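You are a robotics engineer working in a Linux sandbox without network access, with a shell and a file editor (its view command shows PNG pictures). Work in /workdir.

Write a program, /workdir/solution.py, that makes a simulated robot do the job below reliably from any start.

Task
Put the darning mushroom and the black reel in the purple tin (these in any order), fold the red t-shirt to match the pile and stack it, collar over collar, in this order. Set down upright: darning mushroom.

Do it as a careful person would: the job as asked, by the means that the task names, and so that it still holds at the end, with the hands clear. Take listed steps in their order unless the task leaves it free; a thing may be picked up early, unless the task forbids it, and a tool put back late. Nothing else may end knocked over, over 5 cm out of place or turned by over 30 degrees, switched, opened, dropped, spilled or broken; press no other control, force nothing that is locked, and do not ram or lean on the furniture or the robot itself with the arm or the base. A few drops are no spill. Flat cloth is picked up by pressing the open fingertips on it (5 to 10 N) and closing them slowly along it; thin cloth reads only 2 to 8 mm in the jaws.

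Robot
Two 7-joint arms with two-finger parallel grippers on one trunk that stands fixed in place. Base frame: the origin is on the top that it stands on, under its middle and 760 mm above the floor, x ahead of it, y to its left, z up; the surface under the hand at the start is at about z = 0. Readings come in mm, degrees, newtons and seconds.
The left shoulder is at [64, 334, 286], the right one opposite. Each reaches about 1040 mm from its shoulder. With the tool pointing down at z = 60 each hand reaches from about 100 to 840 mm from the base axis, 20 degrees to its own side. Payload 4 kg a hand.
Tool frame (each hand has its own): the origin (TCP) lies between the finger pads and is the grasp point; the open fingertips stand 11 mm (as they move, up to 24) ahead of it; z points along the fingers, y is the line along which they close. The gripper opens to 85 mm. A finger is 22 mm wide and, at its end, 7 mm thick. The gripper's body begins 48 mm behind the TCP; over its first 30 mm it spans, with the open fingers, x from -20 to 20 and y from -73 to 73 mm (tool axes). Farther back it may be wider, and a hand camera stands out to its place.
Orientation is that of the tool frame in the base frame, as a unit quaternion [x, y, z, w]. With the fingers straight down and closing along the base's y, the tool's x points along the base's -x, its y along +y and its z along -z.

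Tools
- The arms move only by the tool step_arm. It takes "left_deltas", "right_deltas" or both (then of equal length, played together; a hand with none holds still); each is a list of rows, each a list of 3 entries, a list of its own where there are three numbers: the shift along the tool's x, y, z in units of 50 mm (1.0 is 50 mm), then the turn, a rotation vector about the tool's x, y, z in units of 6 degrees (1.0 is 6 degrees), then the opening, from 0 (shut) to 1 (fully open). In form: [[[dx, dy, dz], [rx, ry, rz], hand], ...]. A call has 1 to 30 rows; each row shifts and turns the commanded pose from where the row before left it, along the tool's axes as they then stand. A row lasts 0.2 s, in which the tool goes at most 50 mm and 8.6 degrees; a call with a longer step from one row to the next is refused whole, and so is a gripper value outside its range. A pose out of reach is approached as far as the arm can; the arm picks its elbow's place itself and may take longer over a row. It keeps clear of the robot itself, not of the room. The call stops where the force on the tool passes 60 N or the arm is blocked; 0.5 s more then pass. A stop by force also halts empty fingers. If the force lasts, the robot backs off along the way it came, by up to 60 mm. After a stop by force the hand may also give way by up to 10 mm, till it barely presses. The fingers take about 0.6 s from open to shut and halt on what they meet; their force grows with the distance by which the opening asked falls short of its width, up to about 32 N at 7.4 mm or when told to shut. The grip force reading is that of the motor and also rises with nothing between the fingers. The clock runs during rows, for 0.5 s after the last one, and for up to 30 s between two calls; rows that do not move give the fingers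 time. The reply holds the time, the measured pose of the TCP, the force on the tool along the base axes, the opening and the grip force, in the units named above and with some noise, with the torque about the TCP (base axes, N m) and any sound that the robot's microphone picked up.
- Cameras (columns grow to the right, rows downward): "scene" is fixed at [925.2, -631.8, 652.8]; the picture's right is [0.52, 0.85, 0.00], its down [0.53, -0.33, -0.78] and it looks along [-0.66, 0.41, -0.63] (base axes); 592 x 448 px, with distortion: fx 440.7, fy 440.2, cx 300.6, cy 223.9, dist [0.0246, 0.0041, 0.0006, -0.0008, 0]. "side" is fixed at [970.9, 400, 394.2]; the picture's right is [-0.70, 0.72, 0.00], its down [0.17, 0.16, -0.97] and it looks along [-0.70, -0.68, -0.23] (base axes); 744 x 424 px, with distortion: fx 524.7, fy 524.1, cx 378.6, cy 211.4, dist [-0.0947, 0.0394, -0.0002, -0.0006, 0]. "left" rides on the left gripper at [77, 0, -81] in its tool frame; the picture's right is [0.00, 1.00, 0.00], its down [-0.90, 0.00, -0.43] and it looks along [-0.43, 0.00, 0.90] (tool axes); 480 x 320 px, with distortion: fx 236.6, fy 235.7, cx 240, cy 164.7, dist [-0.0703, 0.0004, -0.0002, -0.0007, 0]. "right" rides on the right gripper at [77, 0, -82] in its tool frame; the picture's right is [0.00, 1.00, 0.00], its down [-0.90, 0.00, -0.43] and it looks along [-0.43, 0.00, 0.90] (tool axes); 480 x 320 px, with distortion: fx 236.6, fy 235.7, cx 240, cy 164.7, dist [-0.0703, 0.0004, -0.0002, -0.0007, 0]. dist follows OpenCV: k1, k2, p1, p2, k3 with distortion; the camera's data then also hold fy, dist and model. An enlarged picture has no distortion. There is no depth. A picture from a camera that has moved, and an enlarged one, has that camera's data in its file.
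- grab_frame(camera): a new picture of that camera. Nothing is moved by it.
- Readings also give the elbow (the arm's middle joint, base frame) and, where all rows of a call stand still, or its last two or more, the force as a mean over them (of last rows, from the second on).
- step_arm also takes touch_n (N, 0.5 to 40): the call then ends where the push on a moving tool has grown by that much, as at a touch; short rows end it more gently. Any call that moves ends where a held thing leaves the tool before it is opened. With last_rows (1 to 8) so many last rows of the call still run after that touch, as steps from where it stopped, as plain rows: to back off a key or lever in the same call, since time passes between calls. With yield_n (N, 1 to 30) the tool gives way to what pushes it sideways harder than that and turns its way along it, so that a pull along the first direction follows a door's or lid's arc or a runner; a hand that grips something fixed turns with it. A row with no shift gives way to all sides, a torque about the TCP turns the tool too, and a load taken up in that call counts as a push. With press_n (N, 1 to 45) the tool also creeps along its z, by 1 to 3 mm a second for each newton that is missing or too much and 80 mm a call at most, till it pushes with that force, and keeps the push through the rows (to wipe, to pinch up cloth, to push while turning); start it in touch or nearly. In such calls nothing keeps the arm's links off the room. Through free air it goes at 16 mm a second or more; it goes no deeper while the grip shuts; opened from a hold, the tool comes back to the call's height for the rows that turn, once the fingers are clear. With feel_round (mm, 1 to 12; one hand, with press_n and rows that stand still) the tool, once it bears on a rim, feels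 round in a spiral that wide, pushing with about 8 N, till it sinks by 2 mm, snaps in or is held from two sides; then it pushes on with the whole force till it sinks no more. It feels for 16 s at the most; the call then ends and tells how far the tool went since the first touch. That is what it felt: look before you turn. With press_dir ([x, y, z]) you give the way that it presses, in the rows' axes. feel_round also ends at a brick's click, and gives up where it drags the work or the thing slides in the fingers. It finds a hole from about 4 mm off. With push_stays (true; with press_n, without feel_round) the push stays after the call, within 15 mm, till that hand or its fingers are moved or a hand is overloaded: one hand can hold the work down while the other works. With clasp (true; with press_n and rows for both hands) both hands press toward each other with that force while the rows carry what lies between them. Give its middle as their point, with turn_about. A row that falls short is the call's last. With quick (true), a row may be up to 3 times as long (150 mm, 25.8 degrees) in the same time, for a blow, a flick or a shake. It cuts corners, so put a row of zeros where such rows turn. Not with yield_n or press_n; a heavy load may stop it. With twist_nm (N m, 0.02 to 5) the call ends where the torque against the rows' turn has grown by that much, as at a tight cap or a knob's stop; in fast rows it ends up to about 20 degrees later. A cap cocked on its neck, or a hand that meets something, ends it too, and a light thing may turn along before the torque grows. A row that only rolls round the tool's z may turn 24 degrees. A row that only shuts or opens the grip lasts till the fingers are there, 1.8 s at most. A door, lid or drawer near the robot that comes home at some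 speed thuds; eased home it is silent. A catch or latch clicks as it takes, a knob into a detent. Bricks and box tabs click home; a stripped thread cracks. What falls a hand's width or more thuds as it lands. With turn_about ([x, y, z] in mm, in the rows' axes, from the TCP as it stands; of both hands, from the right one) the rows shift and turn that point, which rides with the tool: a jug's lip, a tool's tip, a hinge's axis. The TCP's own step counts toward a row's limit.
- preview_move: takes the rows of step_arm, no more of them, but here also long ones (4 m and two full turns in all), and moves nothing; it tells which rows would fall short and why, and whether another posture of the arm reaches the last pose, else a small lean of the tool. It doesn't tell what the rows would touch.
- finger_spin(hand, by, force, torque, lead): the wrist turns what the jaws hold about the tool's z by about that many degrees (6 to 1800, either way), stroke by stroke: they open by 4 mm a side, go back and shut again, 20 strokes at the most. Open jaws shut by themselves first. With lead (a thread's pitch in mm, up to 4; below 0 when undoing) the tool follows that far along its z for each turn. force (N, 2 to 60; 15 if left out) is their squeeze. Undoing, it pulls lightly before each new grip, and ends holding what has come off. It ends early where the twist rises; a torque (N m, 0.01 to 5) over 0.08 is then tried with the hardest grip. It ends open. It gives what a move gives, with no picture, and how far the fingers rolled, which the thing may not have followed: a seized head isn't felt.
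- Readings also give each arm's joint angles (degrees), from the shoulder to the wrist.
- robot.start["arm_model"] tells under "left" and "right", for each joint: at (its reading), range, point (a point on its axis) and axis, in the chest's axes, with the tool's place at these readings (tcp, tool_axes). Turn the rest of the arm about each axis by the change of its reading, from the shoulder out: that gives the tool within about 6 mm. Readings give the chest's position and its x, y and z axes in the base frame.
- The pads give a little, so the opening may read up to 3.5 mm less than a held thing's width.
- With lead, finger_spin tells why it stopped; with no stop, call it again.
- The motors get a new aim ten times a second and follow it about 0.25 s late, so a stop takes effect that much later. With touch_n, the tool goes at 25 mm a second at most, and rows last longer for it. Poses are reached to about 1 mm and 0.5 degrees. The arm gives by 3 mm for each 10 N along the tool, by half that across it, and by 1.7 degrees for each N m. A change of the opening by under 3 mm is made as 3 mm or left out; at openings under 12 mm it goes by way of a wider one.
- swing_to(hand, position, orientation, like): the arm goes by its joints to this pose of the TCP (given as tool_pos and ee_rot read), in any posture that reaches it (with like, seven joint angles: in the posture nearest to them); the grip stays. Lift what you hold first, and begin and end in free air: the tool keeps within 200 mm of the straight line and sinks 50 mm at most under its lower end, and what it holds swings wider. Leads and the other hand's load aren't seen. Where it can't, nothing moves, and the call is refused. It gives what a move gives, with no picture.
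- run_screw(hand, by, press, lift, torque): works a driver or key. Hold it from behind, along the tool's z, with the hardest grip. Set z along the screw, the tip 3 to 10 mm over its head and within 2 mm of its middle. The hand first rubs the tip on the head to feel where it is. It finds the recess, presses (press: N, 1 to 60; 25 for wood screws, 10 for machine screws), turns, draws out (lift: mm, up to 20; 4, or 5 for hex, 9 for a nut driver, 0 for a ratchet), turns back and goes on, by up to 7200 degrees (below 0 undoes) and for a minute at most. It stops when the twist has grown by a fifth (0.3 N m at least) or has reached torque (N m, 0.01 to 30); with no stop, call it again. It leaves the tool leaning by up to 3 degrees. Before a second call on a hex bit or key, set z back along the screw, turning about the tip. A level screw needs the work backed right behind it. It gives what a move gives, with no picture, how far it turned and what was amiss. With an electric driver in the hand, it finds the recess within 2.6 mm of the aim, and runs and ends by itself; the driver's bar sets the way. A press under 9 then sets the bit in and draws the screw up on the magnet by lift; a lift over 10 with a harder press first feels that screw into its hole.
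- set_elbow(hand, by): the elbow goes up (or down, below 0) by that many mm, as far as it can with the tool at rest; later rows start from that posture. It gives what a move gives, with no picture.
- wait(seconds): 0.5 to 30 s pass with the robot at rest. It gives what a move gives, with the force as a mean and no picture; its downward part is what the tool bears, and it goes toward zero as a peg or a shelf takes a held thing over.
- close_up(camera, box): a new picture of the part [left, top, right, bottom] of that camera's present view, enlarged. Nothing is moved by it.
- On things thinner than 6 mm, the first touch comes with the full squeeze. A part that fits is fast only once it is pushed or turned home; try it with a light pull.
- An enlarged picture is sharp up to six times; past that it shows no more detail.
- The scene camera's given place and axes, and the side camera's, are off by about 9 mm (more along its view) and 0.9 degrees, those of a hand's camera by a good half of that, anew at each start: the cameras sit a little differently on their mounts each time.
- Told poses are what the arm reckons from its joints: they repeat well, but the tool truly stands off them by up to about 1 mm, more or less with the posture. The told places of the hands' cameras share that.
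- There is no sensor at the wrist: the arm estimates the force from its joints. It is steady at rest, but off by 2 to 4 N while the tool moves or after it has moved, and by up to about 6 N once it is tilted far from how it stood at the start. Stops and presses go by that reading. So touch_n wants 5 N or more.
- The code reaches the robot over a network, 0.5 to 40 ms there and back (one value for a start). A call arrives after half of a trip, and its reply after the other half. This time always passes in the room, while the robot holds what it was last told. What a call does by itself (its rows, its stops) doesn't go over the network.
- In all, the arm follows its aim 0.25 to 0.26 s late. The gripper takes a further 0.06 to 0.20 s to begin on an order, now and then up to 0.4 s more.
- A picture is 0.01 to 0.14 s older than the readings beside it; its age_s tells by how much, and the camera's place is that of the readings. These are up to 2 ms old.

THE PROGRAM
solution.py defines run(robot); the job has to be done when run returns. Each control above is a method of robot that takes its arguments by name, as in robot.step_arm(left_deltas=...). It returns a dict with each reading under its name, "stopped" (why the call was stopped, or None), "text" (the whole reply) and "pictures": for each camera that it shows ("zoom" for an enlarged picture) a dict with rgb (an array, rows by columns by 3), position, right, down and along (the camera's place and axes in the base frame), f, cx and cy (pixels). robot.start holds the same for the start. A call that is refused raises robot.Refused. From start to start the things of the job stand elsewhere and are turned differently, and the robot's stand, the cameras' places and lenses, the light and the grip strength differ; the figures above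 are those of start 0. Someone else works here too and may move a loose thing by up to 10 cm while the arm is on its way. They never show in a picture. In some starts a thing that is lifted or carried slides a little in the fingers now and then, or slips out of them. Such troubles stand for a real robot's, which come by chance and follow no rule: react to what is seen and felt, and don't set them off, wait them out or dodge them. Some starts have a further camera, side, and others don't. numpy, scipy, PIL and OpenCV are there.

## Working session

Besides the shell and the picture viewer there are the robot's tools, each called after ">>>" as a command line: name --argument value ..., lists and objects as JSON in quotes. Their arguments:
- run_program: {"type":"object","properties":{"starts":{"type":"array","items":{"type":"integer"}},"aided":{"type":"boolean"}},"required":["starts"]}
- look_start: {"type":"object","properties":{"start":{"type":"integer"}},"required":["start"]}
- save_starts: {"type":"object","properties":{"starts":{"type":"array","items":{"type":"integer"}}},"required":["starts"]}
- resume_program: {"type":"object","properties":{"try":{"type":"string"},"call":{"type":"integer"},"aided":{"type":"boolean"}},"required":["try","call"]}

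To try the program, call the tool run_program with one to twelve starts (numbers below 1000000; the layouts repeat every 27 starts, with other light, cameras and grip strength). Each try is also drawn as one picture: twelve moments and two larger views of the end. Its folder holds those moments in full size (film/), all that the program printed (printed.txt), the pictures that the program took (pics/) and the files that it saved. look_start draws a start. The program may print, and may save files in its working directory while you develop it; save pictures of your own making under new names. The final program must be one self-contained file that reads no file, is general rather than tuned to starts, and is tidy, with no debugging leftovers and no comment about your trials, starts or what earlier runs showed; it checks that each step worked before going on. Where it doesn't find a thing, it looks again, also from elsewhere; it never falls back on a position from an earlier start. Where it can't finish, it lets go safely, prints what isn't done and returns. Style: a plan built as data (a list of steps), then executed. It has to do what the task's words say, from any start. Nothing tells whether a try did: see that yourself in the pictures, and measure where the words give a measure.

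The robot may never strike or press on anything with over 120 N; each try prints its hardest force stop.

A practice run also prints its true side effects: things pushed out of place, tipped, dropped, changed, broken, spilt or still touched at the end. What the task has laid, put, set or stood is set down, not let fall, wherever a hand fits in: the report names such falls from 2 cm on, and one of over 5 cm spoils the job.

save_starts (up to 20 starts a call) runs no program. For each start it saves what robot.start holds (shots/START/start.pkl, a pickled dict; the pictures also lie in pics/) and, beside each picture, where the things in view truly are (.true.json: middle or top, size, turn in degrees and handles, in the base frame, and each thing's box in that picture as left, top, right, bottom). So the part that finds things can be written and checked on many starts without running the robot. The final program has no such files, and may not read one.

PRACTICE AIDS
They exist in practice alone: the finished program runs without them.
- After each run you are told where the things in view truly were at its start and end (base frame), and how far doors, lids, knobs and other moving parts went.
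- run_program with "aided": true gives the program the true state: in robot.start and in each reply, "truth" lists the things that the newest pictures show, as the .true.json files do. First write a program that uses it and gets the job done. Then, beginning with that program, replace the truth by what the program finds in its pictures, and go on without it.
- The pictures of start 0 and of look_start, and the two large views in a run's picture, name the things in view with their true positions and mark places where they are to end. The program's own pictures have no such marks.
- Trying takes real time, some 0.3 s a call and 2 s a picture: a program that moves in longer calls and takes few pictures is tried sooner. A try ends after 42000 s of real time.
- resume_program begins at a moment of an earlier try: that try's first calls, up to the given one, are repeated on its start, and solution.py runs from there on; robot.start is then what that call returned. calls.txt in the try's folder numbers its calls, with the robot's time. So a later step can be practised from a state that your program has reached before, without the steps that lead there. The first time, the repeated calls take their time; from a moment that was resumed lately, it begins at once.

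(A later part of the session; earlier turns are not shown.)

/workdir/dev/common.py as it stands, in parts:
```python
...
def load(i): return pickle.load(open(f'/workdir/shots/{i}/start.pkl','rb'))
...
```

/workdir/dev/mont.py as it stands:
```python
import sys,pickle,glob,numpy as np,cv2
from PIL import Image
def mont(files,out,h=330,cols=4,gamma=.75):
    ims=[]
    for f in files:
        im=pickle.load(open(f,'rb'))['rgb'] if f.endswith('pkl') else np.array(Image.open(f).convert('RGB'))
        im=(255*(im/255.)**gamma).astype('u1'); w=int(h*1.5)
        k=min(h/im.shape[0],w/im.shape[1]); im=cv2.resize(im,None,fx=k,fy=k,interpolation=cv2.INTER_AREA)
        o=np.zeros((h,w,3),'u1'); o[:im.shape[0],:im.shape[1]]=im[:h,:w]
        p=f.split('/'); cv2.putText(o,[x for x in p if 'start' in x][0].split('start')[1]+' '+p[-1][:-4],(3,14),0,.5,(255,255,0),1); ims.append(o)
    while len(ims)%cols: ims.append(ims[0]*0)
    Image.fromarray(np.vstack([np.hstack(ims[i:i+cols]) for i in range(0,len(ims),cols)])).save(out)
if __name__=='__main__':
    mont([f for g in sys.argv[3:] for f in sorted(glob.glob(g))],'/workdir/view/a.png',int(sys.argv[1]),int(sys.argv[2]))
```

```bash
cd /workdir/dev; python3 mock0.py 5 | grep -v truth | sed -E 's/F\[[^]]*\]//g' | cut -c1-180 | grep -B1 '!' | head -24;  python3 mock0.py 23 | grep -v truth | sed -E 's/F\[[^]]*\]//g' | cut -c1-180 | head -8; python3 -c "
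from common import *
for i in (5,23): print(load(i)['left_joint angles'],load(i)['right_joint angles'])"
```

```text
spread [0s] t=41.8  | l [523 23 440] e0  g0/0 j[ 58 38 85 59 -67 108 -173] | r [ 553 -118 440] e0  g0/0 j[ -4 32 -25 48 -15 98 172]
   ! left 19 short 0 5; left 20 short 0 8; left 21 short 0 11; left 22 short 0 14; left 23 short 0 19; 
lay [0s] t=45.9  | l [227 -27 40] e0  g0/0 j[ 47 40 9 135 -100 38 -134] | r [ 263 -193 40] e0  g0/0 j[-35 55 -55 132 32 31 150]
   ! left 0 short 0 4; left 1 short 0 6; left 2 short 0 7; left 3 short 0 8; left 4 short 0 6; left 5 short 0 4; left 6 short 0 3; 
lay open [0s] t=47.8  | l [219 -29 160] e0  g32/0 j[ 49 18 9 131 -66 38 -173] | r [ 254 -195 160] e0  g32/0 j[-50 45 -80 128 18 51 151]
   ! left 6 short 0 3; 
--
fold open [0s] t=98.0  | l [275 -13 158] e0  g25/0 j[ 77 16 0 139 -81 -26 92] | r [ 378 -229 153] e0  g25/0 j[104 29 75 142 15 11 47]
   ! right 4 short 28 3; right 5 short 15 1; 
press [0s] t=100.7  | l [408 4 144] e0  g0/0 j[ 5 55 -73 93 -126 -74 173] | r [ 439 -234 146] e0  g0/0 j[ 29 25 8 109 11 50 68]
   ! left 4 short 0 2; 
wall 00:13:22
{'w': 170, 'rt': 20, 'press': 0, 'tilt': 40, 'gap': 40, 'ins': 28}
ready [0s] t=4.1  | l [414 352 327] e0  g53/0 j[-10 7 -8 95 1 78 -39] | r [ 428 -200 324] e0  g85/0 j[25 11 8 91 -2 78 36]
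ready [0s] t=8.2  | l [ 338 -225 222] e0  g40/0 j[ 62 47 -2 50 1 83 -68] | r [ 480 -480 300] e0  g85/0 j[-16 19 5 84 -2 77 2]
heap over [0s] t=9.9  | l [ 338 -225 22] e0  g40/0 j[ 63 59 -1 65 1 57 -68] | r [ 480 -480 300] e0  g85/0 j[-16 19 5 84 -2 77 2]
heap shut [0s] t=11.4  | l [ 337 -207 24] e0  g0/0 j[ 62 56 0 70 0 54 -67] | r [ 480 -480 300] e0  g85/0 j[-16 19 5 84 -2 77 2]
lift [0s] t=14.7  | l [ 400 -230 560] e0  g0/0 j[ 53 25 -5 41 -4 76 -22] | r [ 400 -620 300] e0  g85/0 j[-39 20 2 84 -1 77 1]
drag [0s] t=20.0  | l [350 110 40] e0  g0/0 j[ 38 36 0 116 1 33 37] | r [ 400 -620 300] e0  g85/0 j[-39 20 2 84 -1 77 1]
[-29.2, 22.8, 14.6, 83.2, -5.8, 74.7, -135.7] [34.0, 39.7, -27.9, 55.6, 17.5, 88.1, 123.4]
[-33.7, 18.4, 9.1, 81.7, -2.9, 80.1, -137.2] [51.1, 26.3, 0.0, 71.7, 0.0, 82.0, 128.9]
```

>>> run_program --starts '[1,2,5,6,7,10,16,21,22,23]' --aided true

```text
start 1: the program crashed; ended at 11 s after 4 calls; force stops 0; side effects: child tee is still touched; picture: runs/006_start1/film.png
truly, at the start (base frame, mm): darning mushroom middle [157.0, 375.0, 41.0], turned 90.0 degrees; purple tin top [185.0, 245.0, 13.0], turned 90.0 degrees; black reel middle [223.0, 410.0, 29.0], turned 90.0 degrees; red t-shirt middle [333.0, -121.0, 32.0], its own corners (two of the hem, then the upper outer ends) [[254.0, -125.0, 1.0], [326.0, -116.0, 1.0], [382.0, -219.0, 1.0], [278.0, -44.0, 1.0]], the middle of its top edge [417.0, -143.0, 5.0], 20% lying open; folded yellow t-shirt middle [404.0, 280.0, 40.0], turned 91.0 degrees; folded teal t-shirt middle [405.0, 288.0, 19.0], turned 89.0 degrees; white pile board middle [405.0, 285.0, 5.0], turned 90.0 degrees; wrist strap middle [224.0, 630.0, 2.0]; small work board middle [185.0, 300.0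, 5.0], turned 90.0 degrees; charging cable plug middle [175.0, 648.0, 3.0], turned 126.0 degrees; purple tin middle [185.0, 245.0, 27.0], turned 90.0 degrees
truly, at the end (base frame, mm): darning mushroom middle [157.0, 375.0, 41.0], turned 90.0 degrees; purple tin top [185.0, 245.0, 13.0], turned 90.0 degrees; black reel middle [223.0, 410.0, 29.0], turned 90.0 degrees; red t-shirt middle [334.0, -122.0, 31.0], its own corners (two of the hem, then the upper outer ends) [[254.0, -125.0, 1.0], [326.0, -117.0, 1.0], [382.0, -218.0, 1.0], [278.0, -44.0, 1.0]], the middle of its top edge [417.0, -143.0, 5.0], 21% lying open; blue shorts middle [431.0, -541.0, 31.0], its own corners (two of the hem, then the upper outer ends) [[480.0, -557.0, 1.0], [438.0, -442.0, 1.0], [397.0, -490.0, 1.0], [400.0, -535.0, 1.0]], the middle of its top edge [338.0, -571.0, 5.0], 26% lying open
wall 00:18:14
{'w': 185, 'rt': 0, 'press': 0, 'tilt': 0, 'gap': 40, 'ins': 28}
ready [14s] t=4.2  | l [420 310 327] e1 F[ 1 0 -2] g52.4/0 j[ 36 8 38 96 -5 78 -38] | r [ 430 -213 338] e1 F[ 0 0 -1] g85.2/0 j[41 11 30 90 -6 81 42]
ready [15s] t=9.0  | l [ 381 -212 223] e3 F[1 0 1] g39.6/0 j[ 68 49 25 48 -19 86 -77] | r [ 481 -480 302] e2 F[-1 0 1] g85.2/0 j[ 14 24 50 85 -18 80 18]
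heap over [70s] t=10.7  | l [ 378 -212 26] e3 F[ 1 -2 4] g39.6/1 j[ 69 60 23 63 -23 60 -73] | r [ 481 -480 302] e2 F[-1 0 1] g85.2/0 j[ 14 24 50 85 -18 80 18]
Traceback (most recent call last):
  File "solution.py", line 120, in run
    pinch(b,Q,{'left':u},'heap')
    ~~~~~^^^^^^^^^^^^^^^^^^^^^^^
  File "solution.py", line 100, in pinch
    b.pic(tag+'0',*Q)
    ~~~~~^^^^^^^^^^^^
  File "solution.py", line 72, in pic
    r=s.r.grab_frame(camera=c); p=dict(r['pictures'][c]); p['truth']=r.get('truth'); p['q']={h:s.q[h].copy() for h in HANDS}; p['time']=r['time']
                                                                                                                                        ~^^^^^^^^
KeyError: 'time'

start 2: the program crashed; ended at 11 s after 4 calls; force stops 0; side effects: child tee is still touched; picture: runs/006_start2/film.png
truly, at the start (base frame, mm): darning mushroom middle [157.0, 375.0, 41.0], turned 90.0 degrees; purple tin top [185.0, 245.0, 13.0], turned 90.0 degrees; black reel middle [223.0, 410.0, 29.0], turned 90.0 degrees; red t-shirt middle [327.0, -139.0, 32.0], its own corners (two of the hem, then the upper outer ends) [[406.0, -134.0, 1.0], [334.0, -143.0, 1.0], [278.0, -41.0, 1.0], [382.0, -216.0, 1.0]], the middle of its top edge [243.0, -117.0, 5.0], 20% lying open; folded yellow t-shirt middle [405.0, 260.0, 40.0], turned 91.0 degrees; folded teal t-shirt middle [406.0, 269.0, 19.0], turned 89.0 degrees; white pile board middle [406.0, 265.0, 5.0], turned 90.0 degrees; purple tin middle [185.0, 245.0, 27.0], turned 90.0 degrees; wrist strap middle [224.0, 630.0, 2.0]; small work board middle [185.0, 300.0, 5.0], turned 90.0 degrees; charging cable plug middle [175.0, 648.0, 3.0], turned 126.0 degrees
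truly, at the end (base frame, mm): darning mushroom middle [157.0, 375.0, 41.0], turned 90.0 degrees; purple tin top [185.0, 245.0, 13.0], turned 90.0 degrees; black reel middle [223.0, 410.0, 29.0], turned 90.0 degrees; red t-shirt middle [326.0, -138.0, 30.0], its own corners (two of the hem, then the upper outer ends) [[406.0, -134.0, 2.0], [334.0, -143.0, 1.0], [277.0, -42.0, 1.0], [382.0, -216.0, 1.0]], the middle of its top edge [242.0, -116.0, 5.0], 20% lying open; blue shorts middle [431.0, -541.0, 31.0], its own corners (two of the hem, then the upper outer ends) [[480.0, -557.0, 1.0], [438.0, -441.0, 1.0], [397.0, -490.0, 1.0], [400.0, -534.0, 1.0]], the middle of its top edge [338.0, -571.0, 5.0], 26% lying open; purple tin middle [185.0, 245.0, 27.0], turned 90.0 degrees; folded yellow t-shirt middle [405.0, 260.0, 40.0], turned 91.0 degrees; white pile board middle [406.0, 265.0, 5.0], turned 90.0 degrees; folded teal t-shirt middle [406.0, 269.0, 19.0], turned 89.0 degrees; small work board middle [185.0, 300.0, 5.0], turned 90.0 degrees; crumpled tissue middle [-118.0, -71.0, 8.0], its own corners [[-110.0, -95.0, 0.0], [-100.0, -59.0, 0.0], [-125.0, -51.0, 0.0], [-141.0, -87.0, 0.0]], 56% lying open; blue door tag middle [-71.0, -294.0, 4.0], turned to -0.0 degrees (shut -35.0, open 35.0); door key middle [-87.0, -281.0, 7.0], turned to 0.0 degrees (shut -35.0, open 35.0); bead loop middle [-108.0, -254.0, 5.0], turned to 0.0 degrees (shut -35.0, open 35.0)
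truly, parts that move: blue door tag turns from -35 (shut) to 35 (open) degrees: -0 at the start, -0 to -0 on the way, -0 at the end; door key turns from -35 (shut) to 35 (open) degrees: 0 at the start, 0 to 0 on the way, 0 at the end; bead loop turns from -35 (shut) to 35 (open) degrees: 0 at the start, 0 to 0 on the way, 0 at the end
wall 00:16:17
{'w': 185, 'rt': 35, 'press': 0, 'tilt': 0, 'gap': 40, 'ins': 28}
ready [13s] t=4.5  | l [404 332 336] e0 F[ 0 1 -1] g53.2/0 j[ 11 5 12 96 -1 79 -47] | r [ 424 -185 310] e1 F[-2 1 -1] g85.1/0 j[42 12 26 93 -6 76 45]
ready [20s] t=9.0  | l [282 -48 224] e2 F[1 0 0] g39.2/0 j[ 53 23 -8 94 1 63 -87] | r [ 480 -479 300] e1 F[-2 2 0] g85.1/0 j[ 13 23 49 85 -18 79 18]
heap over [130s] t=10.7  | l [281 -51 26] e4 F[2 0 9] g40.0/1 j[ 55 41 -4 108 1 31 -86] | r [ 480 -479 301] e1 F[-2 2 0] g85.1/0 j[ 13 23 49 85 -18 79 18]
Traceback (most recent call last):
  File "solution.py", line 120, in run
    pinch(b,Q,{'left':u},'heap')
    ~~~~~^^^^^^^^^^^^^^^^^^^^^^^
  File "solution.py", line 100, in pinch
    b.pic(tag+'0',*Q)
    ~~~~~^^^^^^^^^^^^
  File "solution.py", line 72, in pic
    r=s.r.grab_frame(camera=c); p=dict(r['pictures'][c]); p['truth']=r.get('truth'); p['q']={h:s.q[h].copy() for h in HANDS}; p['time']=r['time']
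                                                                                                                                        ~^^^^^^^^
KeyError: 'time'

start 5: the program crashed; ended at 12 s after 4 calls; force stops 0; side effects: child tee is still touched; picture: runs/006_start5/film.png
truly, at the start (base frame, mm): darning mushroom middle [157.0, 375.0, 41.0], turned 90.0 degrees; purple tin top [185.0, 245.0, 13.0], turned 90.0 degrees; black reel middle [223.0, 410.0, 29.0], turned 90.0 degrees; red t-shirt middle [333.0, -121.0, 32.0], its own corners (two of the hem, then the upper outer ends) [[254.0, -125.0, 1.0], [326.0, -116.0, 1.0], [382.0, -219.0, 1.0], [278.0, -44.0, 1.0]], the middle of its top edge [417.0, -143.0, 5.0], 20% lying open; folded yellow t-shirt middle [404.0, 280.0, 40.0], turned 91.0 degrees; wrist strap middle [224.0, 630.0, 2.0]; folded teal t-shirt middle [405.0, 289.0, 19.0], turned 89.0 degrees; white pile board middle [405.0, 285.0, 5.0], turned 90.0 degrees; charging cable plug middle [175.0, 648.0, 3.0], turned 126.0 degrees; power bank middle [139.0, 715.0, 12.0], turned 80.0 degrees; purple tin middle [185.0, 245.0, 27.0], turned 90.0 degrees
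truly, at the end (base frame, mm): darning mushroom middle [157.0, 375.0, 41.0], turned 90.0 degrees; purple tin top [185.0, 245.0, 13.0], turned 90.0 degrees; black reel middle [223.0, 410.0, 29.0], turned 90.0 degrees; red t-shirt middle [332.0, -118.0, 26.0], its own corners (two of the hem, then the upper outer ends) [[254.0, -125.0, 1.0], [328.0, -118.0, 1.0], [383.0, -219.0, 1.0], [278.0, -44.0, 1.0]], the middle of its top edge [417.0, -143.0, 5.0], 20% lying open; blue shorts middle [431.0, -541.0, 31.0], its own corners (two of the hem, then the upper outer ends) [[480.0, -557.0, 1.0], [438.0, -441.0, 1.0], [397.0, -490.0, 1.0], [400.0, -534.0, 1.0]], the middle of its top edge [338.0, -571.0, 5.0], 26% lying open; purple tin middle [185.0, 245.0, 27.0], turned 90.0 degrees; folded yellow t-shirt middle [404.0, 280.0, 40.0], turned 91.0 degrees; white pile board middle [405.0, 285.0, 5.0], turned 90.0 degrees; folded teal t-shirt middle [405.0, 289.0, 19.0], turned 89.0 degrees; small work board middle [185.0, 300.0, 5.0], turned 90.0 degrees; cream card box inner wall middle [165.0, -6.0, -341.0], turned to -0.0 degrees (shut 90.0, open 0.0); cream card box wall top middle [165.0, 22.0, -341.0], turned to -0.0 degrees (shut 90.0, open 0.0); cream card box front wall middle [165.0, 51.0, -341.0], turned to -0.0 degrees (shut 90.0, open 0.0); crumpled tissue middle [-118.0, -71.0, 8.0], its own corners [[-110.0, -95.0, 0.0], [-100.0, -59.0, 0.0], [-125.0, -51.0, 0.0], [-141.0, -87.0, 0.0]], 56% lying open; cream card box right side middle [287.0, 168.0, -341.0], turned to 0.0 degrees (shut 90.0, open 0.0); blue door tag middle [-71.0, -294.0, 4.0], turned to -0.0 degrees (shut -35.0, open 35.0)
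truly, parts that move: cream card box inner wall turns from 90 (shut) to 0 (open) degrees: -0 at the start, -0 to -0 on the way, -0 at the end; cream card box wall top turns from 90 (shut) to 0 (open) degrees: -0 at the start, -0 to -0 on the way, -0 at the end; cream card box front wall turns from 90 (shut) to 0 (open) degrees: -0 at the start, -0 to -0 on the way, -0 at the end; cream card box right side turns from 90 (shut) to 0 (open) degrees: 0 at the start, 0 to 0 on the way, 0 at the end; blue door tag turns from -35 (shut) to 35 (open) degrees: -0 at the start, -0 to -0 on the way, -0 at the end
wall 00:16:13
{'k': 3, 'w': 170, 'rt': 35, 'press': 1, 'tilt': 30, 'gap': 40, 'ins': 28}
ready [16s] t=5.3  | l [420 310 322] e0 F[0 2 0] g46.2/0 j[-13 8 -19 95 3 77 -24] | r [ 451 -239 324] e1 F[1 0 0] g85.3/0 j[15 13 3 89 0 78 20]
ready [23s] t=10.0  | l [284 -51 223] e1 F[ 0 1 -1] g39.1/0 j[ 26 34 -56 92 31 71 56] | r [ 480 -480 298] e2 F[0 0 0] g85.3/0 j[-5 20 22 84 -8 77 8]
heap over [147s] t=11.8  | l [285 -53 28] e6 F[ 0 1 11] g40.5/2 j[ 34 49 -41 106 50 44 40] | r [ 480 -480 298] e2 F[0 0 0] g85.3/0 j[-5 20 22 84 -8 77 7]
Traceback (most recent call last):
  File "solution.py", line 120, in run
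    pinch(b,Q,{'left':u},'heap')
    ~~~~~^^^^^^^^^^^^^^^^^^^^^^^
  File "solution.py", line 100, in pinch
    b.pic(tag+'0',*Q)
    ~~~~~^^^^^^^^^^^^
  File "solution.py", line 72, in pic
    r=s.r.grab_frame(camera=c); p=dict(r['pictures'][c]); p['truth']=r.get('truth'); p['q']={h:s.q[h].copy() for h in HANDS}; p['time']=r['time']
                                                                                                                                        ~^^^^^^^^
KeyError: 'time'

start 6: the program crashed; ended at 10 s after 4 calls; force stops 0; side effects: child tee is still touched; picture: runs/006_start6/film.png
truly, at the start (base frame, mm): darning mushroom middle [157.0, 375.0, 41.0], turned 90.0 degrees; purple tin top [185.0, 245.0, 13.0], turned 90.0 degrees; black reel middle [223.0, 410.0, 29.0], turned 90.0 degrees; red t-shirt middle [330.0, -143.0, 35.0], its own corners (two of the hem, then the upper outer ends) [[323.0, -187.0, 1.0], [303.0, -137.0, 2.0], [320.0, -27.0, 1.0], [388.0, -183.0, 1.0]], the middle of its top edge [331.0, -114.0, 56.0], 18% lying open; folded yellow t-shirt middle [404.0, 280.0, 40.0], turned 91.0 degrees; folded teal t-shirt middle [405.0, 288.0, 19.0], turned 89.0 degrees; white pile board middle [405.0, 285.0, 5.0], turned 90.0 degrees; wrist strap middle [224.0, 630.0, 2.0]; small work board middle [185.0, 300.0, 5.0], turned 90.0 degrees; charging cable plug middle [175.0, 648.0, 3.0], turned 126.0 degrees; purple tin middle [185.0, 245.0, 27.0], turned 90.0 degrees
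truly, at the end (base frame, mm): darning mushroom middle [157.0, 375.0, 41.0], turned 90.0 degrees; purple tin top [185.0, 245.0, 13.0], turned 90.0 degrees; black reel middle [223.0, 410.0, 29.0], turned 90.0 degrees; red t-shirt middle [330.0, -142.0, 33.0], its own corners (two of the hem, then the upper outer ends) [[323.0, -187.0, 1.0], [303.0, -137.0, 2.0], [319.0, -28.0, 1.0], [388.0, -183.0, 1.0]], the middle of its top edge [333.0, -116.0, 52.0], 18% lying open; blue shorts middle [431.0, -541.0, 31.0], its own corners (two of the hem, then the upper outer ends) [[480.0, -557.0, 1.0], [438.0, -442.0, 1.0], [397.0, -490.0, 1.0], [400.0, -535.0, 1.0]], the middle of its top edge [338.0, -571.0, 5.0], 26% lying open; purple tin middle [185.0, 245.0, 27.0], turned 90.0 degrees; folded yellow t-shirt middle [404.0, 280.0, 40.0], turned 91.0 degrees; white pile board middle [405.0, 285.0, 5.0], turned 90.0 degrees; folded teal t-shirt middle [405.0, 288.0, 19.0], turned 89.0 degrees; small work board middle [185.0, 300.0, 5.0], turned 90.0 degrees; crumpled tissue middle [-118.0, -71.0, 8.0], its own corners [[-110.0, -95.0, 0.0], [-100.0, -59.0, 0.0], [-125.0, -51.0, 0.0], [-141.0, -87.0, 0.0]], 56% lying open
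wall 00:16:14
{'w': 185, 'rt': 35, 'press': 1, 'tilt': 0, 'gap': 30, 'ins': 20}
ready [12s] t=4.0  | l [418 320 324] e1 F[0 0 0] g56.4/0 j[ 9 7 9 96 -1 77 -49] | r [ 426 -199 338] e1 F[ 0 2 -1] g85.2/0 j[43 11 29 89 -6 81 48]
ready [21s] t=8.4  | l [320 -35 223] e1 F[-1 0 0] g40.4/0 j[ 47 24 -11 93 5 63 -64] | r [ 480 -479 302] e3 F[0 0 0] g85.2/0 j[ 14 24 50 85 -18 79 18]
heap over [105s] t=10.1  | l [322 -36 27] e5 F[0 0 8] g41.5/2 j[ 50 42 -7 106 9 32 -67] | r [ 480 -479 302] e3 F[0 0 0] g85.2/0 j[ 14 24 50 85 -18 79 18]
Traceback (most recent call last):
  File "solution.py", line 120, in run
    pinch(b,Q,{'left':u},'heap')
    ~~~~~^^^^^^^^^^^^^^^^^^^^^^^
  File "solution.py", line 100, in pinch
    b.pic(tag+'0',*Q)
    ~~~~~^^^^^^^^^^^^
  File "solution.py", line 72, in pic
    r=s.r.grab_frame(camera=c); p=dict(r['pictures'][c]); p['truth']=r.get('truth'); p['q']={h:s.q[h].copy() for h in HANDS}; p['time']=r['time']
                                                                                                                                        ~^^^^^^^^
KeyError: 'time'

start 7: the program crashed; ended at 10 s after 4 calls; force stops 0; side effects: child tee is still touched; picture: runs/006_start7/film.png
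truly, at the start (base frame, mm): darning mushroom middle [157.0, 375.0, 41.0], turned 90.0 degrees; purple tin top [185.0, 245.0, 13.0], turned 90.0 degrees; black reel middle [223.0, 410.0, 29.0], turned 90.0 degrees; red t-shirt middle [333.0, -121.0, 32.0], its own corners (two of the hem, then the upper outer ends) [[254.0, -125.0, 1.0], [326.0, -116.0, 1.0], [382.0, -219.0, 1.0], [278.0, -44.0, 1.0]], the middle of its top edge [417.0, -143.0, 5.0], 20% lying open; folded yellow t-shirt middle [404.0, 280.0, 40.0], turned 91.0 degrees; folded teal t-shirt middle [405.0, 289.0, 19.0], turned 89.0 degrees; white pile board middle [405.0, 285.0, 5.0], turned 90.0 degrees; purple tin middle [185.0, 245.0, 27.0], turned 90.0 degrees; wrist strap middle [224.0, 630.0, 2.0]; small work board middle [185.0, 300.0, 5.0], turned 90.0 degrees
truly, at the end (base frame, mm): darning mushroom middle [157.0, 375.0, 41.0], turned 90.0 degrees; purple tin top [185.0, 245.0, 13.0], turned 90.0 degrees; black reel middle [223.0, 410.0, 29.0], turned 90.0 degrees; red t-shirt middle [334.0, -122.0, 30.0], its own corners (two of the hem, then the upper outer ends) [[254.0, -125.0, 2.0], [326.0, -117.0, 1.0], [384.0, -218.0, 1.0], [278.0, -44.0, 1.0]], the middle of its top edge [418.0, -143.0, 5.0], 20% lying open; blue shorts middle [431.0, -541.0, 31.0], its own corners (two of the hem, then the upper outer ends) [[480.0, -557.0, 1.0], [438.0, -441.0, 1.0], [397.0, -490.0, 1.0], [400.0, -534.0, 1.0]], the middle of its top edge [338.0, -571.0, 5.0], 26% lying open
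wall 00:18:21
{'w': 170, 'rt': 0, 'press': 1, 'tilt': 30, 'gap': 50, 'ins': 35}
ready [15s] t=4.2  | l [414 315 338] e1 F[-1 0 -1] g52.4/0 j[ 13 6 13 94 -2 80 -42] | r [ 428 -202 329] e1 F[-1 1 -1] g85.1/0 j[42 12 29 90 -6 80 41]
ready [15s] t=8.4  | l [ 380 -211 220] e3 F[-1 0 -2] g40.3/0 j[ 60 49 3 48 -2 84 -85] | r [ 482 -479 300] e2 F[0 2 0] g85.1/0 j[ 13 24 50 85 -18 80 18]
heap over [65s] t=10.2  | l [ 380 -212 26] e4 F[-2 1 4] g40.7/1 j[ 60 59 3 63 -3 58 -84] | r [ 482 -479 300] e2 F[ 0 2 -1] g85.1/0 j[ 13 24 50 85 -18 80 18]
Traceback (most recent call last):
  File "solution.py", line 120, in run
    pinch(b,Q,{'left':u},'heap')
    ~~~~~^^^^^^^^^^^^^^^^^^^^^^^
  File "solution.py", line 100, in pinch
    b.pic(tag+'0',*Q)
    ~~~~~^^^^^^^^^^^^
  File "solution.py", line 72, in pic
    r=s.r.grab_frame(camera=c); p=dict(r['pictures'][c]); p['truth']=r.get('truth'); p['q']={h:s.q[h].copy() for h in HANDS}; p['time']=r['time']
                                                                                                                                        ~^^^^^^^^
KeyError: 'time'

start 10: the program crashed; ended at 12 s after 4 calls; force stops 0; side effects: child tee is still touched; picture: runs/006_start10/film.png
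truly, at the start (base frame, mm): darning mushroom middle [157.0, 375.0, 41.0], turned 90.0 degrees; purple tin top [185.0, 245.0, 13.0], turned 90.0 degrees; black reel middle [223.0, 410.0, 29.0], turned 90.0 degrees; red t-shirt middle [327.0, -139.0, 32.0], its own corners (two of the hem, then the upper outer ends) [[406.0, -134.0, 1.0], [334.0, -143.0, 1.0], [278.0, -41.0, 1.0], [382.0, -216.0, 1.0]], the middle of its top edge [243.0, -117.0, 5.0], 20% lying open; folded yellow t-shirt middle [404.0, 280.0, 40.0], turned 91.0 degrees; folded teal t-shirt middle [405.0, 289.0, 19.0], turned 89.0 degrees; white pile board middle [405.0, 285.0, 5.0], turned 90.0 degrees; wrist strap middle [224.0, 630.0, 2.0]; purple tin middle [185.0, 245.0, 27.0], turned 90.0 degrees; small work board middle [185.0, 300.0, 5.0], turned 90.0 degrees; charging cable plug middle [175.0, 648.0, 3.0], turned 126.0 degrees
truly, at the end (base frame, mm): darning mushroom middle [157.0, 375.0, 41.0], turned 90.0 degrees; purple tin top [185.0, 245.0, 13.0], turned 90.0 degrees; black reel middle [223.0, 410.0, 29.0], turned 90.0 degrees; red t-shirt middle [328.0, -142.0, 27.0], its own corners (two of the hem, then the upper outer ends) [[406.0, -135.0, 1.0], [333.0, -141.0, 1.0], [278.0, -41.0, 1.0], [382.0, -217.0, 1.0]], the middle of its top edge [243.0, -117.0, 5.0], 20% lying open; blue shorts middle [431.0, -541.0, 31.0], its own corners (two of the hem, then the upper outer ends) [[480.0, -557.0, 1.0], [438.0, -441.0, 1.0], [397.0, -490.0, 1.0], [400.0, -534.0, 1.0]], the middle of its top edge [338.0, -571.0, 5.0], 26% lying open
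wall 00:18:17
{'k': 3, 'w': 170, 'rt': 35, 'press': 0, 'tilt': 0, 'gap': 30, 'ins': 20}
ready [19s] t=5.3  | l [420 284 324] e1 F[ 0 0 -1] g46.4/0 j[ 19 7 14 95 -2 77 -24] | r [ 451 -238 321] e1 F[0 1 0] g85.2/0 j[ 48 15 46 90 -11 79 32]
ready [16s] t=10.1  | l [ 376 -210 225] e3 F[0 0 0] g39.1/0 j[ 52 50 -22 47 16 85 77] | r [ 480 -481 299] e1 F[-1 0 0] g85.2/0 j[ 17 26 58 85 -22 81 22]
heap over [90s] t=11.8  | l [ 378 -211 28] e6 F[-1 1 11] g39.6/1 j[ 51 60 -20 63 20 59 73] | r [ 480 -480 299] e1 F[0 0 0] g85.2/0 j[ 18 26 58 85 -22 81 22]
Traceback (most recent call last):
  File "solution.py", line 120, in run
    pinch(b,Q,{'left':u},'heap')
    ~~~~~^^^^^^^^^^^^^^^^^^^^^^^
  File "solution.py", line 100, in pinch
    b.pic(tag+'0',*Q)
    ~~~~~^^^^^^^^^^^^
  File "solution.py", line 72, in pic
    r=s.r.grab_frame(camera=c); p=dict(r['pictures'][c]); p['truth']=r.get('truth'); p['q']={h:s.q[h].copy() for h in HANDS}; p['time']=r['time']
                                                                                                                                        ~^^^^^^^^
KeyError: 'time'

start 16: the program crashed; ended at 10 s after 4 calls; force stops 0; side effects: child tee is still touched; picture: runs/006_start16/film.png
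truly, at the start (base frame, mm): darning mushroom middle [157.0, 375.0, 41.0], turned 90.0 degrees; purple tin top [185.0, 245.0, 13.0], turned 90.0 degrees; black reel middle [223.0, 410.0, 29.0], turned 90.0 degrees; red t-shirt middle [330.0, -117.0, 35.0], its own corners (two of the hem, then the upper outer ends) [[337.0, -73.0, 1.0], [357.0, -123.0, 2.0], [340.0, -232.0, 1.0], [272.0, -77.0, 1.0]], the middle of its top edge [330.0, -146.0, 57.0], 18% lying open; folded yellow t-shirt middle [404.0, 280.0, 40.0], turned 91.0 degrees; wrist strap middle [224.0, 630.0, 2.0]; folded teal t-shirt middle [405.0, 289.0, 19.0], turned 89.0 degrees; white pile board middle [405.0, 285.0, 5.0], turned 90.0 degrees; purple tin middle [185.0, 245.0, 27.0], turned 90.0 degrees; charging cable plug middle [175.0, 648.0, 3.0], turned 126.0 degrees; power bank middle [139.0, 715.0, 12.0], turned 80.0 degrees; small work board middle [185.0, 300.0, 5.0], turned 90.0 degrees
truly, at the end (base frame, mm): darning mushroom middle [157.0, 375.0, 41.0], turned 90.0 degrees; purple tin top [185.0, 245.0, 13.0], turned 90.0 degrees; black reel middle [223.0, 410.0, 29.0], turned 90.0 degrees; red t-shirt middle [330.0, -119.0, 33.0], its own corners (two of the hem, then the upper outer ends) [[337.0, -73.0, 1.0], [357.0, -123.0, 2.0], [342.0, -234.0, 1.0], [272.0, -77.0, 1.0]], the middle of its top edge [329.0, -149.0, 49.0], 19% lying open; blue shorts middle [431.0, -541.0, 31.0], its own corners (two of the hem, then the upper outer ends) [[480.0, -557.0, 1.0], [438.0, -441.0, 1.0], [397.0, -490.0, 1.0], [400.0, -534.0, 1.0]], the middle of its top edge [338.0, -571.0, 5.0], 26% lying open; blue door tag middle [-71.0, -294.0, 4.0], turned to -0.0 degrees (shut -35.0, open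 35.0); door key middle [-87.0, -281.0, 7.0], turned to 0.0 degrees (shut -35.0, open 35.0); black door tag middle [-97.0, -311.0, 2.0], turned to -0.0 degrees (shut -35.0, open 35.0); bead loop middle [-108.0, -254.0, 5.0], turned to 0.0 degrees (shut -35.0, open 35.0)
truly, parts that move: blue door tag turns from -35 (shut) to 35 (open) degrees: -0 at the start, -0 to -0 on the way, -0 at the end; door key turns from -35 (shut) to 35 (open) degrees: 0 at the start, 0 to 0 on the way, 0 at the end; black door tag turns from -35 (shut) to 35 (open) degrees: -0 at the start, -0 to -0 on the way, -0 at the end; bead loop turns from -35 (shut) to 35 (open) degrees: 0 at the start, 0 to 0 on the way, 0 at the end
wall 00:16:15
{'w': 185, 'rt': 35, 'press': 1, 'tilt': 30, 'gap': 40, 'ins': 28}
ready [13s] t=4.2  | l [421 353 318] e1 F[-1 -1 -1] g54.4/0 j[ -9 8 -6 96 1 76 -38] | r [ 428 -202 315] e1 F[1 2 1] g85.1/0 j[42 12 29 93 -6 77 41]
ready [17s] t=8.6  | l [ 342 -224 224] e3 F[ 1 -1 -1] g39.0/0 j[ 56 48 -19 50 14 83 -75] | r [ 481 -480 301] e1 F[0 1 1] g85.1/0 j[ 13 24 50 85 -18 80 18]
heap over [108s] t=10.4  | l [ 340 -225 29] e6 F[ 1 0 10] g39.7/2 j[ 56 60 -17 64 18 58 -79] | r [ 481 -480 301] e2 F[0 1 1] g85.1/0 j[ 13 24 50 85 -18 80 18]
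Traceback (most recent call last):
  File "solution.py", line 120, in run
    pinch(b,Q,{'left':u},'heap')
    ~~~~~^^^^^^^^^^^^^^^^^^^^^^^
  File "solution.py", line 100, in pinch
    b.pic(tag+'0',*Q)
    ~~~~~^^^^^^^^^^^^
  File "solution.py", line 72, in pic
    r=s.r.grab_frame(camera=c); p=dict(r['pictures'][c]); p['truth']=r.get('truth'); p['q']={h:s.q[h].copy() for h in HANDS}; p['time']=r['time']
                                                                                                                                        ~^^^^^^^^
KeyError: 'time'

start 21: the program crashed; ended at 11 s after 4 calls; force stops 0; side effects: child tee is still touched; picture: runs/006_start21/film.png
truly, at the start (base frame, mm): darning mushroom middle [157.0, 375.0, 41.0], turned 90.0 degrees; purple tin top [185.0, 245.0, 13.0], turned 90.0 degrees; black reel middle [223.0, 410.0, 29.0], turned 90.0 degrees; red t-shirt middle [333.0, -121.0, 32.0], its own corners (two of the hem, then the upper outer ends) [[254.0, -125.0, 1.0], [326.0, -116.0, 1.0], [382.0, -219.0, 1.0], [278.0, -44.0, 1.0]], the middle of its top edge [417.0, -143.0, 5.0], 20% lying open; sewing thread middle [252.0, 480.0, 0.0]; folded yellow t-shirt middle [404.0, 280.0, 41.0], turned 91.0 degrees; folded teal t-shirt middle [405.0, 288.0, 19.0], turned 89.0 degrees; wrist strap middle [224.0, 630.0, 2.0]; white pile board middle [405.0, 285.0, 5.0], turned 90.0 degrees; charging cable plug middle [175.0, 648.0, 3.0], turned 126.0 degrees; purple tin middle [185.0, 245.0, 27.0], turned 90.0 degrees; small work board middle [185.0, 300.0, 5.0], turned 90.0 degrees; power bank middle [139.0, 715.0, 12.0], turned 80.0 degrees
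truly, at the end (base frame, mm): darning mushroom middle [157.0, 375.0, 41.0], turned 90.0 degrees; purple tin top [185.0, 245.0, 13.0], turned 90.0 degrees; black reel middle [223.0, 410.0, 29.0], turned 90.0 degrees; red t-shirt middle [334.0, -122.0, 30.0], its own corners (two of the hem, then the upper outer ends) [[254.0, -125.0, 2.0], [326.0, -117.0, 1.0], [383.0, -219.0, 1.0], [278.0, -44.0, 1.0]], the middle of its top edge [418.0, -143.0, 5.0], 20% lying open; blue shorts middle [431.0, -541.0, 31.0], its own corners (two of the hem, then the upper outer ends) [[480.0, -557.0, 1.0], [438.0, -441.0, 1.0], [397.0, -490.0, 1.0], [400.0, -534.0, 1.0]], the middle of its top edge [338.0, -571.0, 5.0], 26% lying open
wall 00:16:17
{'w': 170, 'rt': 50, 'press': 0, 'tilt': 0, 'gap': 50, 'ins': 35}
ready [19s] t=4.2  | l [418 324 320] e1 F[0 1 0] g52.3/0 j[ 7 7 7 96 -1 77 -41] | r [ 450 -192 326] e1 F[0 1 0] g85.0/0 j[41 15 28 87 -7 80 42]
ready [18s] t=9.1  | l [ 380 -211 225] e3 F[0 0 0] g40.6/0 j[ 58 49 -3 47 2 84 -87] | r [ 480 -479 302] e2 F[ 0 0 -1] g85.0/0 j[ 13 24 50 85 -18 80 18]
heap over [108s] t=10.8  | l [ 379 -213 25] e3 F[0 0 6] g41.0/1 j[ 59 59 -2 62 2 58 -88] | r [ 480 -479 302] e2 F[ 0 0 -1] g85.0/0 j[ 13 24 50 85 -18 80 18]
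Traceback (most recent call last):
  File "solution.py", line 120, in run
    pinch(b,Q,{'left':u},'heap')
    ~~~~~^^^^^^^^^^^^^^^^^^^^^^^
  File "solution.py", line 100, in pinch
    b.pic(tag+'0',*Q)
    ~~~~~^^^^^^^^^^^^
  File "solution.py", line 72, in pic
    r=s.r.grab_frame(camera=c); p=dict(r['pictures'][c]); p['truth']=r.get('truth'); p['q']={h:s.q[h].copy() for h in HANDS}; p['time']=r['time']
                                                                                                                                        ~^^^^^^^^
KeyError: 'time'

start 22: the program crashed; ended at 11 s after 4 calls; force stops 0; side effects: child tee is still touched; picture: runs/006_start22/film.png
truly, at the start (base frame, mm): darning mushroom middle [157.0, 375.0, 41.0], turned 90.0 degrees; purple tin top [185.0, 245.0, 13.0], turned 90.0 degrees; black reel middle [223.0, 410.0, 29.0], turned 90.0 degrees; red t-shirt middle [330.0, -117.0, 35.0], its own corners (two of the hem, then the upper outer ends) [[337.0, -73.0, 1.0], [357.0, -123.0, 2.0], [340.0, -232.0, 1.0], [272.0, -77.0, 1.0]], the middle of its top edge [330.0, -146.0, 57.0], 18% lying open; folded yellow t-shirt middle [404.0, 280.0, 40.0], turned 91.0 degrees; folded teal t-shirt middle [405.0, 289.0, 19.0], turned 89.0 degrees; white pile board middle [405.0, 285.0, 5.0], turned 90.0 degrees; purple tin middle [185.0, 245.0, 27.0], turned 90.0 degrees; small work board middle [185.0, 300.0, 5.0], turned 90.0 degrees; wrist strap middle [224.0, 630.0, 2.0]
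truly, at the end (base frame, mm): darning mushroom middle [157.0, 375.0, 41.0], turned 90.0 degrees; purple tin top [185.0, 245.0, 13.0], turned 90.0 degrees; black reel middle [223.0, 410.0, 29.0], turned 90.0 degrees; red t-shirt middle [326.0, -117.0, 19.0], its own corners (two of the hem, then the upper outer ends) [[338.0, -72.0, 1.0], [357.0, -124.0, 1.0], [340.0, -233.0, 1.0], [271.0, -77.0, 1.0]], the middle of its top edge [321.0, -147.0, 39.0], 19% lying open; blue shorts middle [431.0, -541.0, 31.0], its own corners (two of the hem, then the upper outer ends) [[480.0, -557.0, 1.0], [438.0, -441.0, 1.0], [397.0, -490.0, 1.0], [400.0, -534.0, 1.0]], the middle of its top edge [338.0, -571.0, 5.0], 26% lying open; purple tin middle [185.0, 245.0, 27.0], turned 90.0 degrees; folded yellow t-shirt middle [404.0, 280.0, 40.0], turned 91.0 degrees; white pile board middle [405.0, 285.0, 5.0], turned 90.0 degrees; folded teal t-shirt middle [405.0, 289.0, 19.0], turned 89.0 degrees; small work board middle [185.0, 300.0, 5.0], turned 90.0 degrees; crumpled tissue middle [-118.0, -71.0, 8.0], its own corners [[-110.0, -95.0, 0.0], [-100.0, -59.0, 0.0], [-125.0, -51.0, 0.0], [-141.0, -87.0, 0.0]], 56% lying open; blue door tag middle [-71.0, -294.0, 4.0], turned to -0.0 degrees (shut -35.0, open 35.0); door key middle [-87.0, -281.0, 7.0], turned to 0.0 degrees (shut -35.0, open 35.0); bead loop middle [-108.0, -254.0, 5.0], turned to 0.0 degrees (shut -35.0, open 35.0); black door tag middle [-97.0, -311.0, 2.0], turned to -0.0 degrees (shut -35.0, open 35.0); water bottle middle [-159.0, -155.0, 94.0], turned 102.0 degrees
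truly, parts that move: blue door tag turns from -35 (shut) to 35 (open) degrees: -0 at the start, -0 to -0 on the way, -0 at the end; door key turns from -35 (shut) to 35 (open) degrees: 0 at the start, 0 to 0 on the way, 0 at the end; bead loop turns from -35 (shut) to 35 (open) degrees: 0 at the start, 0 to 0 on the way, 0 at the end; black door tag turns from -35 (shut) to 35 (open) degrees: -0 at the start, -0 to -0 on the way, -0 at the end
wall 00:16:14
{'k': 3, 'w': 185, 'rt': 50, 'press': 1, 'tilt': 0, 'gap': 40, 'ins': 28}
ready [13s] t=4.6  | l [431 298 331] e1 F[1 0 1] g49.3/0 j[ 24 9 23 93 -3 79 -26] | r [ 435 -231 322] e1 F[1 0 0] g85.1/0 j[40 12 32 92 -6 78 32]
ready [19s] t=9.2  | l [280 -82 223] e2 F[0 0 0] g39.2/0 j[ 53 26 -13 89 6 65 57] | r [ 479 -480 301] e1 F[ 1 -1 1] g85.1/0 j[ 13 24 50 85 -18 79 18]
heap over [192s] t=11.0  | l [283 -86 32] e11 F[ 5 -1 16] g42.0/6 j[ 56 43 -9 102 12 34 53] | r [ 479 -480 301] e1 F[ 1 -1 2] g85.1/0 j[ 13 24 50 85 -18 79 18]
Traceback (most recent call last):
  File "solution.py", line 120, in run
    pinch(b,Q,{'left':u},'heap')
    ~~~~~^^^^^^^^^^^^^^^^^^^^^^^
  File "solution.py", line 100, in pinch
    b.pic(tag+'0',*Q)
    ~~~~~^^^^^^^^^^^^
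  File "solution.py", line 72, in pic
    r=s.r.grab_frame(camera=c); p=dict(r['pictures'][c]); p['truth']=r.get('truth'); p['q']={h:s.q[h].copy() for h in HANDS}; p['time']=r['time']
                                                                                                                                        ~^^^^^^^^
KeyError: 'time'

start 23: the program crashed; ended at 10 s after 4 calls; force stops 0; side effects: child tee is still touched; picture: runs/006_start23/film.png
truly, at the start (base frame, mm): darning mushroom middle [157.0, 375.0, 41.0], turned 90.0 degrees; purple tin top [185.0, 245.0, 13.0], turned 90.0 degrees; black reel middle [223.0, 410.0, 29.0], turned 90.0 degrees; red t-shirt middle [330.0, -117.0, 35.0], its own corners (two of the hem, then the upper outer ends) [[337.0, -73.0, 1.0], [357.0, -123.0, 2.0], [339.0, -233.0, 1.0], [272.0, -77.0, 1.0]], the middle of its top edge [329.0, -146.0, 57.0], 18% lying open; folded yellow t-shirt middle [404.0, 280.0, 40.0], turned 91.0 degrees; wrist strap middle [224.0, 630.0, 2.0]; folded teal t-shirt middle [405.0, 288.0, 19.0], turned 89.0 degrees; white pile board middle [405.0, 285.0, 5.0], turned 90.0 degrees; charging cable plug middle [175.0, 648.0, 3.0], turned 126.0 degrees; purple tin middle [185.0, 245.0, 27.0], turned 90.0 degrees; power bank middle [139.0, 715.0, 12.0], turned 79.0 degrees; small work board middle [185.0, 300.0, 5.0], turned 90.0 degrees
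truly, at the end (base frame, mm): darning mushroom middle [157.0, 375.0, 41.0], turned 90.0 degrees; purple tin top [185.0, 245.0, 13.0], turned 90.0 degrees; black reel middle [223.0, 410.0, 29.0], turned 90.0 degrees; red t-shirt middle [329.0, -118.0, 33.0], its own corners (two of the hem, then the upper outer ends) [[337.0, -73.0, 1.0], [357.0, -123.0, 2.0], [340.0, -232.0, 1.0], [272.0, -77.0, 1.0]], the middle of its top edge [327.0, -148.0, 51.0], 18% lying open; blue shorts middle [431.0, -541.0, 31.0], its own corners (two of the hem, then the upper outer ends) [[480.0, -557.0, 1.0], [438.0, -442.0, 1.0], [397.0, -490.0, 1.0], [400.0, -535.0, 1.0]], the middle of its top edge [338.0, -571.0, 5.0], 26% lying open; blue door tag middle [-71.0, -294.0, 4.0], turned to -0.0 degrees (shut -35.0, open 35.0); door key middle [-87.0, -281.0, 7.0], turned to 0.0 degrees (shut -35.0, open 35.0); black door tag middle [-97.0, -311.0, 2.0], turned to -0.0 degrees (shut -35.0, open 35.0); bead loop middle [-108.0, -254.0, 5.0], turned to 0.0 degrees (shut -35.0, open 35.0)
truly, parts that move: blue door tag turns from -35 (shut) to 35 (open) degrees: -0 at the start, -0 to -0 on the way, -0 at the end; door key turns from -35 (shut) to 35 (open) degrees: 0 at the start, 0 to 0 on the way, 0 at the end; black door tag turns from -35 (shut) to 35 (open) degrees: -0 at the start, -0 to -0 on the way, -0 at the end; bead loop turns from -35 (shut) to 35 (open) degrees: 0 at the start, 0 to 0 on the way, 0 at the end
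wall 00:18:11
{'w': 170, 'rt': 20, 'press': 0, 'tilt': 40, 'gap': 40, 'ins': 28}
ready [16s] t=4.2  | l [414 352 328] e1 F[0 2 1] g53.3/0 j[-19 7 -18 95 2 78 -40] | r [ 428 -200 324] e1 F[ 1 0 -2] g85.3/0 j[42 12 28 92 -6 78 41]
ready [14s] t=8.4  | l [ 340 -226 224] e3 F[0 2 1] g39.2/0 j[ 53 50 -29 48 22 85 -79] | r [ 481 -480 302] e2 F[2 1 1] g85.3/0 j[ 13 24 49 85 -18 80 17]
heap over [65s] t=10.2  | l [ 340 -227 28] e6 F[-1 3 8] g39.6/2 j[ 52 61 -25 64 25 60 -83] | r [ 481 -479 302] e2 F[2 1 0] g85.3/0 j[ 13 24 49 85 -18 80 17]
Traceback (most recent call last):
  File "solution.py", line 120, in run
    pinch(b,Q,{'left':u},'heap')
    ~~~~~^^^^^^^^^^^^^^^^^^^^^^^
  File "solution.py", line 100, in pinch
    b.pic(tag+'0',*Q)
    ~~~~~^^^^^^^^^^^^
  File "solution.py", line 72, in pic
    r=s.r.grab_frame(camera=c); p=dict(r['pictures'][c]); p['truth']=r.get('truth'); p['q']={h:s.q[h].copy() for h in HANDS}; p['time']=r['time']
                                                                                                                                        ~^^^^^^^^
KeyError: 'time'
```

```bash
cd /workdir; grep wall runs/006*/printed.txt; python3 dev/mont.py 230 5 'runs/006_*/*line_scene*' 'runs/006_*/*diag_scene*' 'runs/006_*/*flat_scene*'
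```

```text
runs/006_start1/printed.txt:wall 00:18:14
runs/006_start10/printed.txt:wall 00:18:17
runs/006_start16/printed.txt:wall 00:16:15
runs/006_start2/printed.txt:wall 00:16:17
runs/006_start21/printed.txt:wall 00:16:17
runs/006_start22/printed.txt:wall 00:16:14
runs/006_start23/printed.txt:wall 00:18:11
runs/006_start5/printed.txt:wall 00:16:13
runs/006_start6/printed.txt:wall 00:16:14
runs/006_start7/printed.txt:wall 00:18:21Traceback (most recent call last):
  File "/workdir/dev/mont.py", line 14, in <module>
    mont([f for g in sys.argv[3:] for f in sorted(glob.glob(g))],'/workdir/view/a.png',int(sys.argv[1]),int(sys.argv[2]))
    ~~~~^^^^^^^^^^^^^^^^^^^^^^^^^^^^^^^^^^^^^^^^^^^^^^^^^^^^^^^^^^^^^^^^^^^^^^^^^^^^^^^^^^^^^^^^^^^^^^^^^^^^^^^^^^^^^^^^^
  File "/workdir/dev/mont.py", line 12, in mont
    Image.fromarray(np.vstack([np.hstack(ims[i:i+cols]) for i in range(0,len(ims),cols)])).save(out)
                    ~~~~~~~~~^^^^^^^^^^^^^^^^^^^^^^^^^^^^^^^^^^^^^^^^^^^^^^^^^^^^^^^^^^^^
    return _nx.concatenate(arrs, 0, dtype=dtype, casting=casting)
           ~~~~~~~~~~~~~~~^^^^^^^^^^^^^^^^^^^^^^^^^^^^^^^^^^^^^^^
ValueError: need at least one array to concatenate
```

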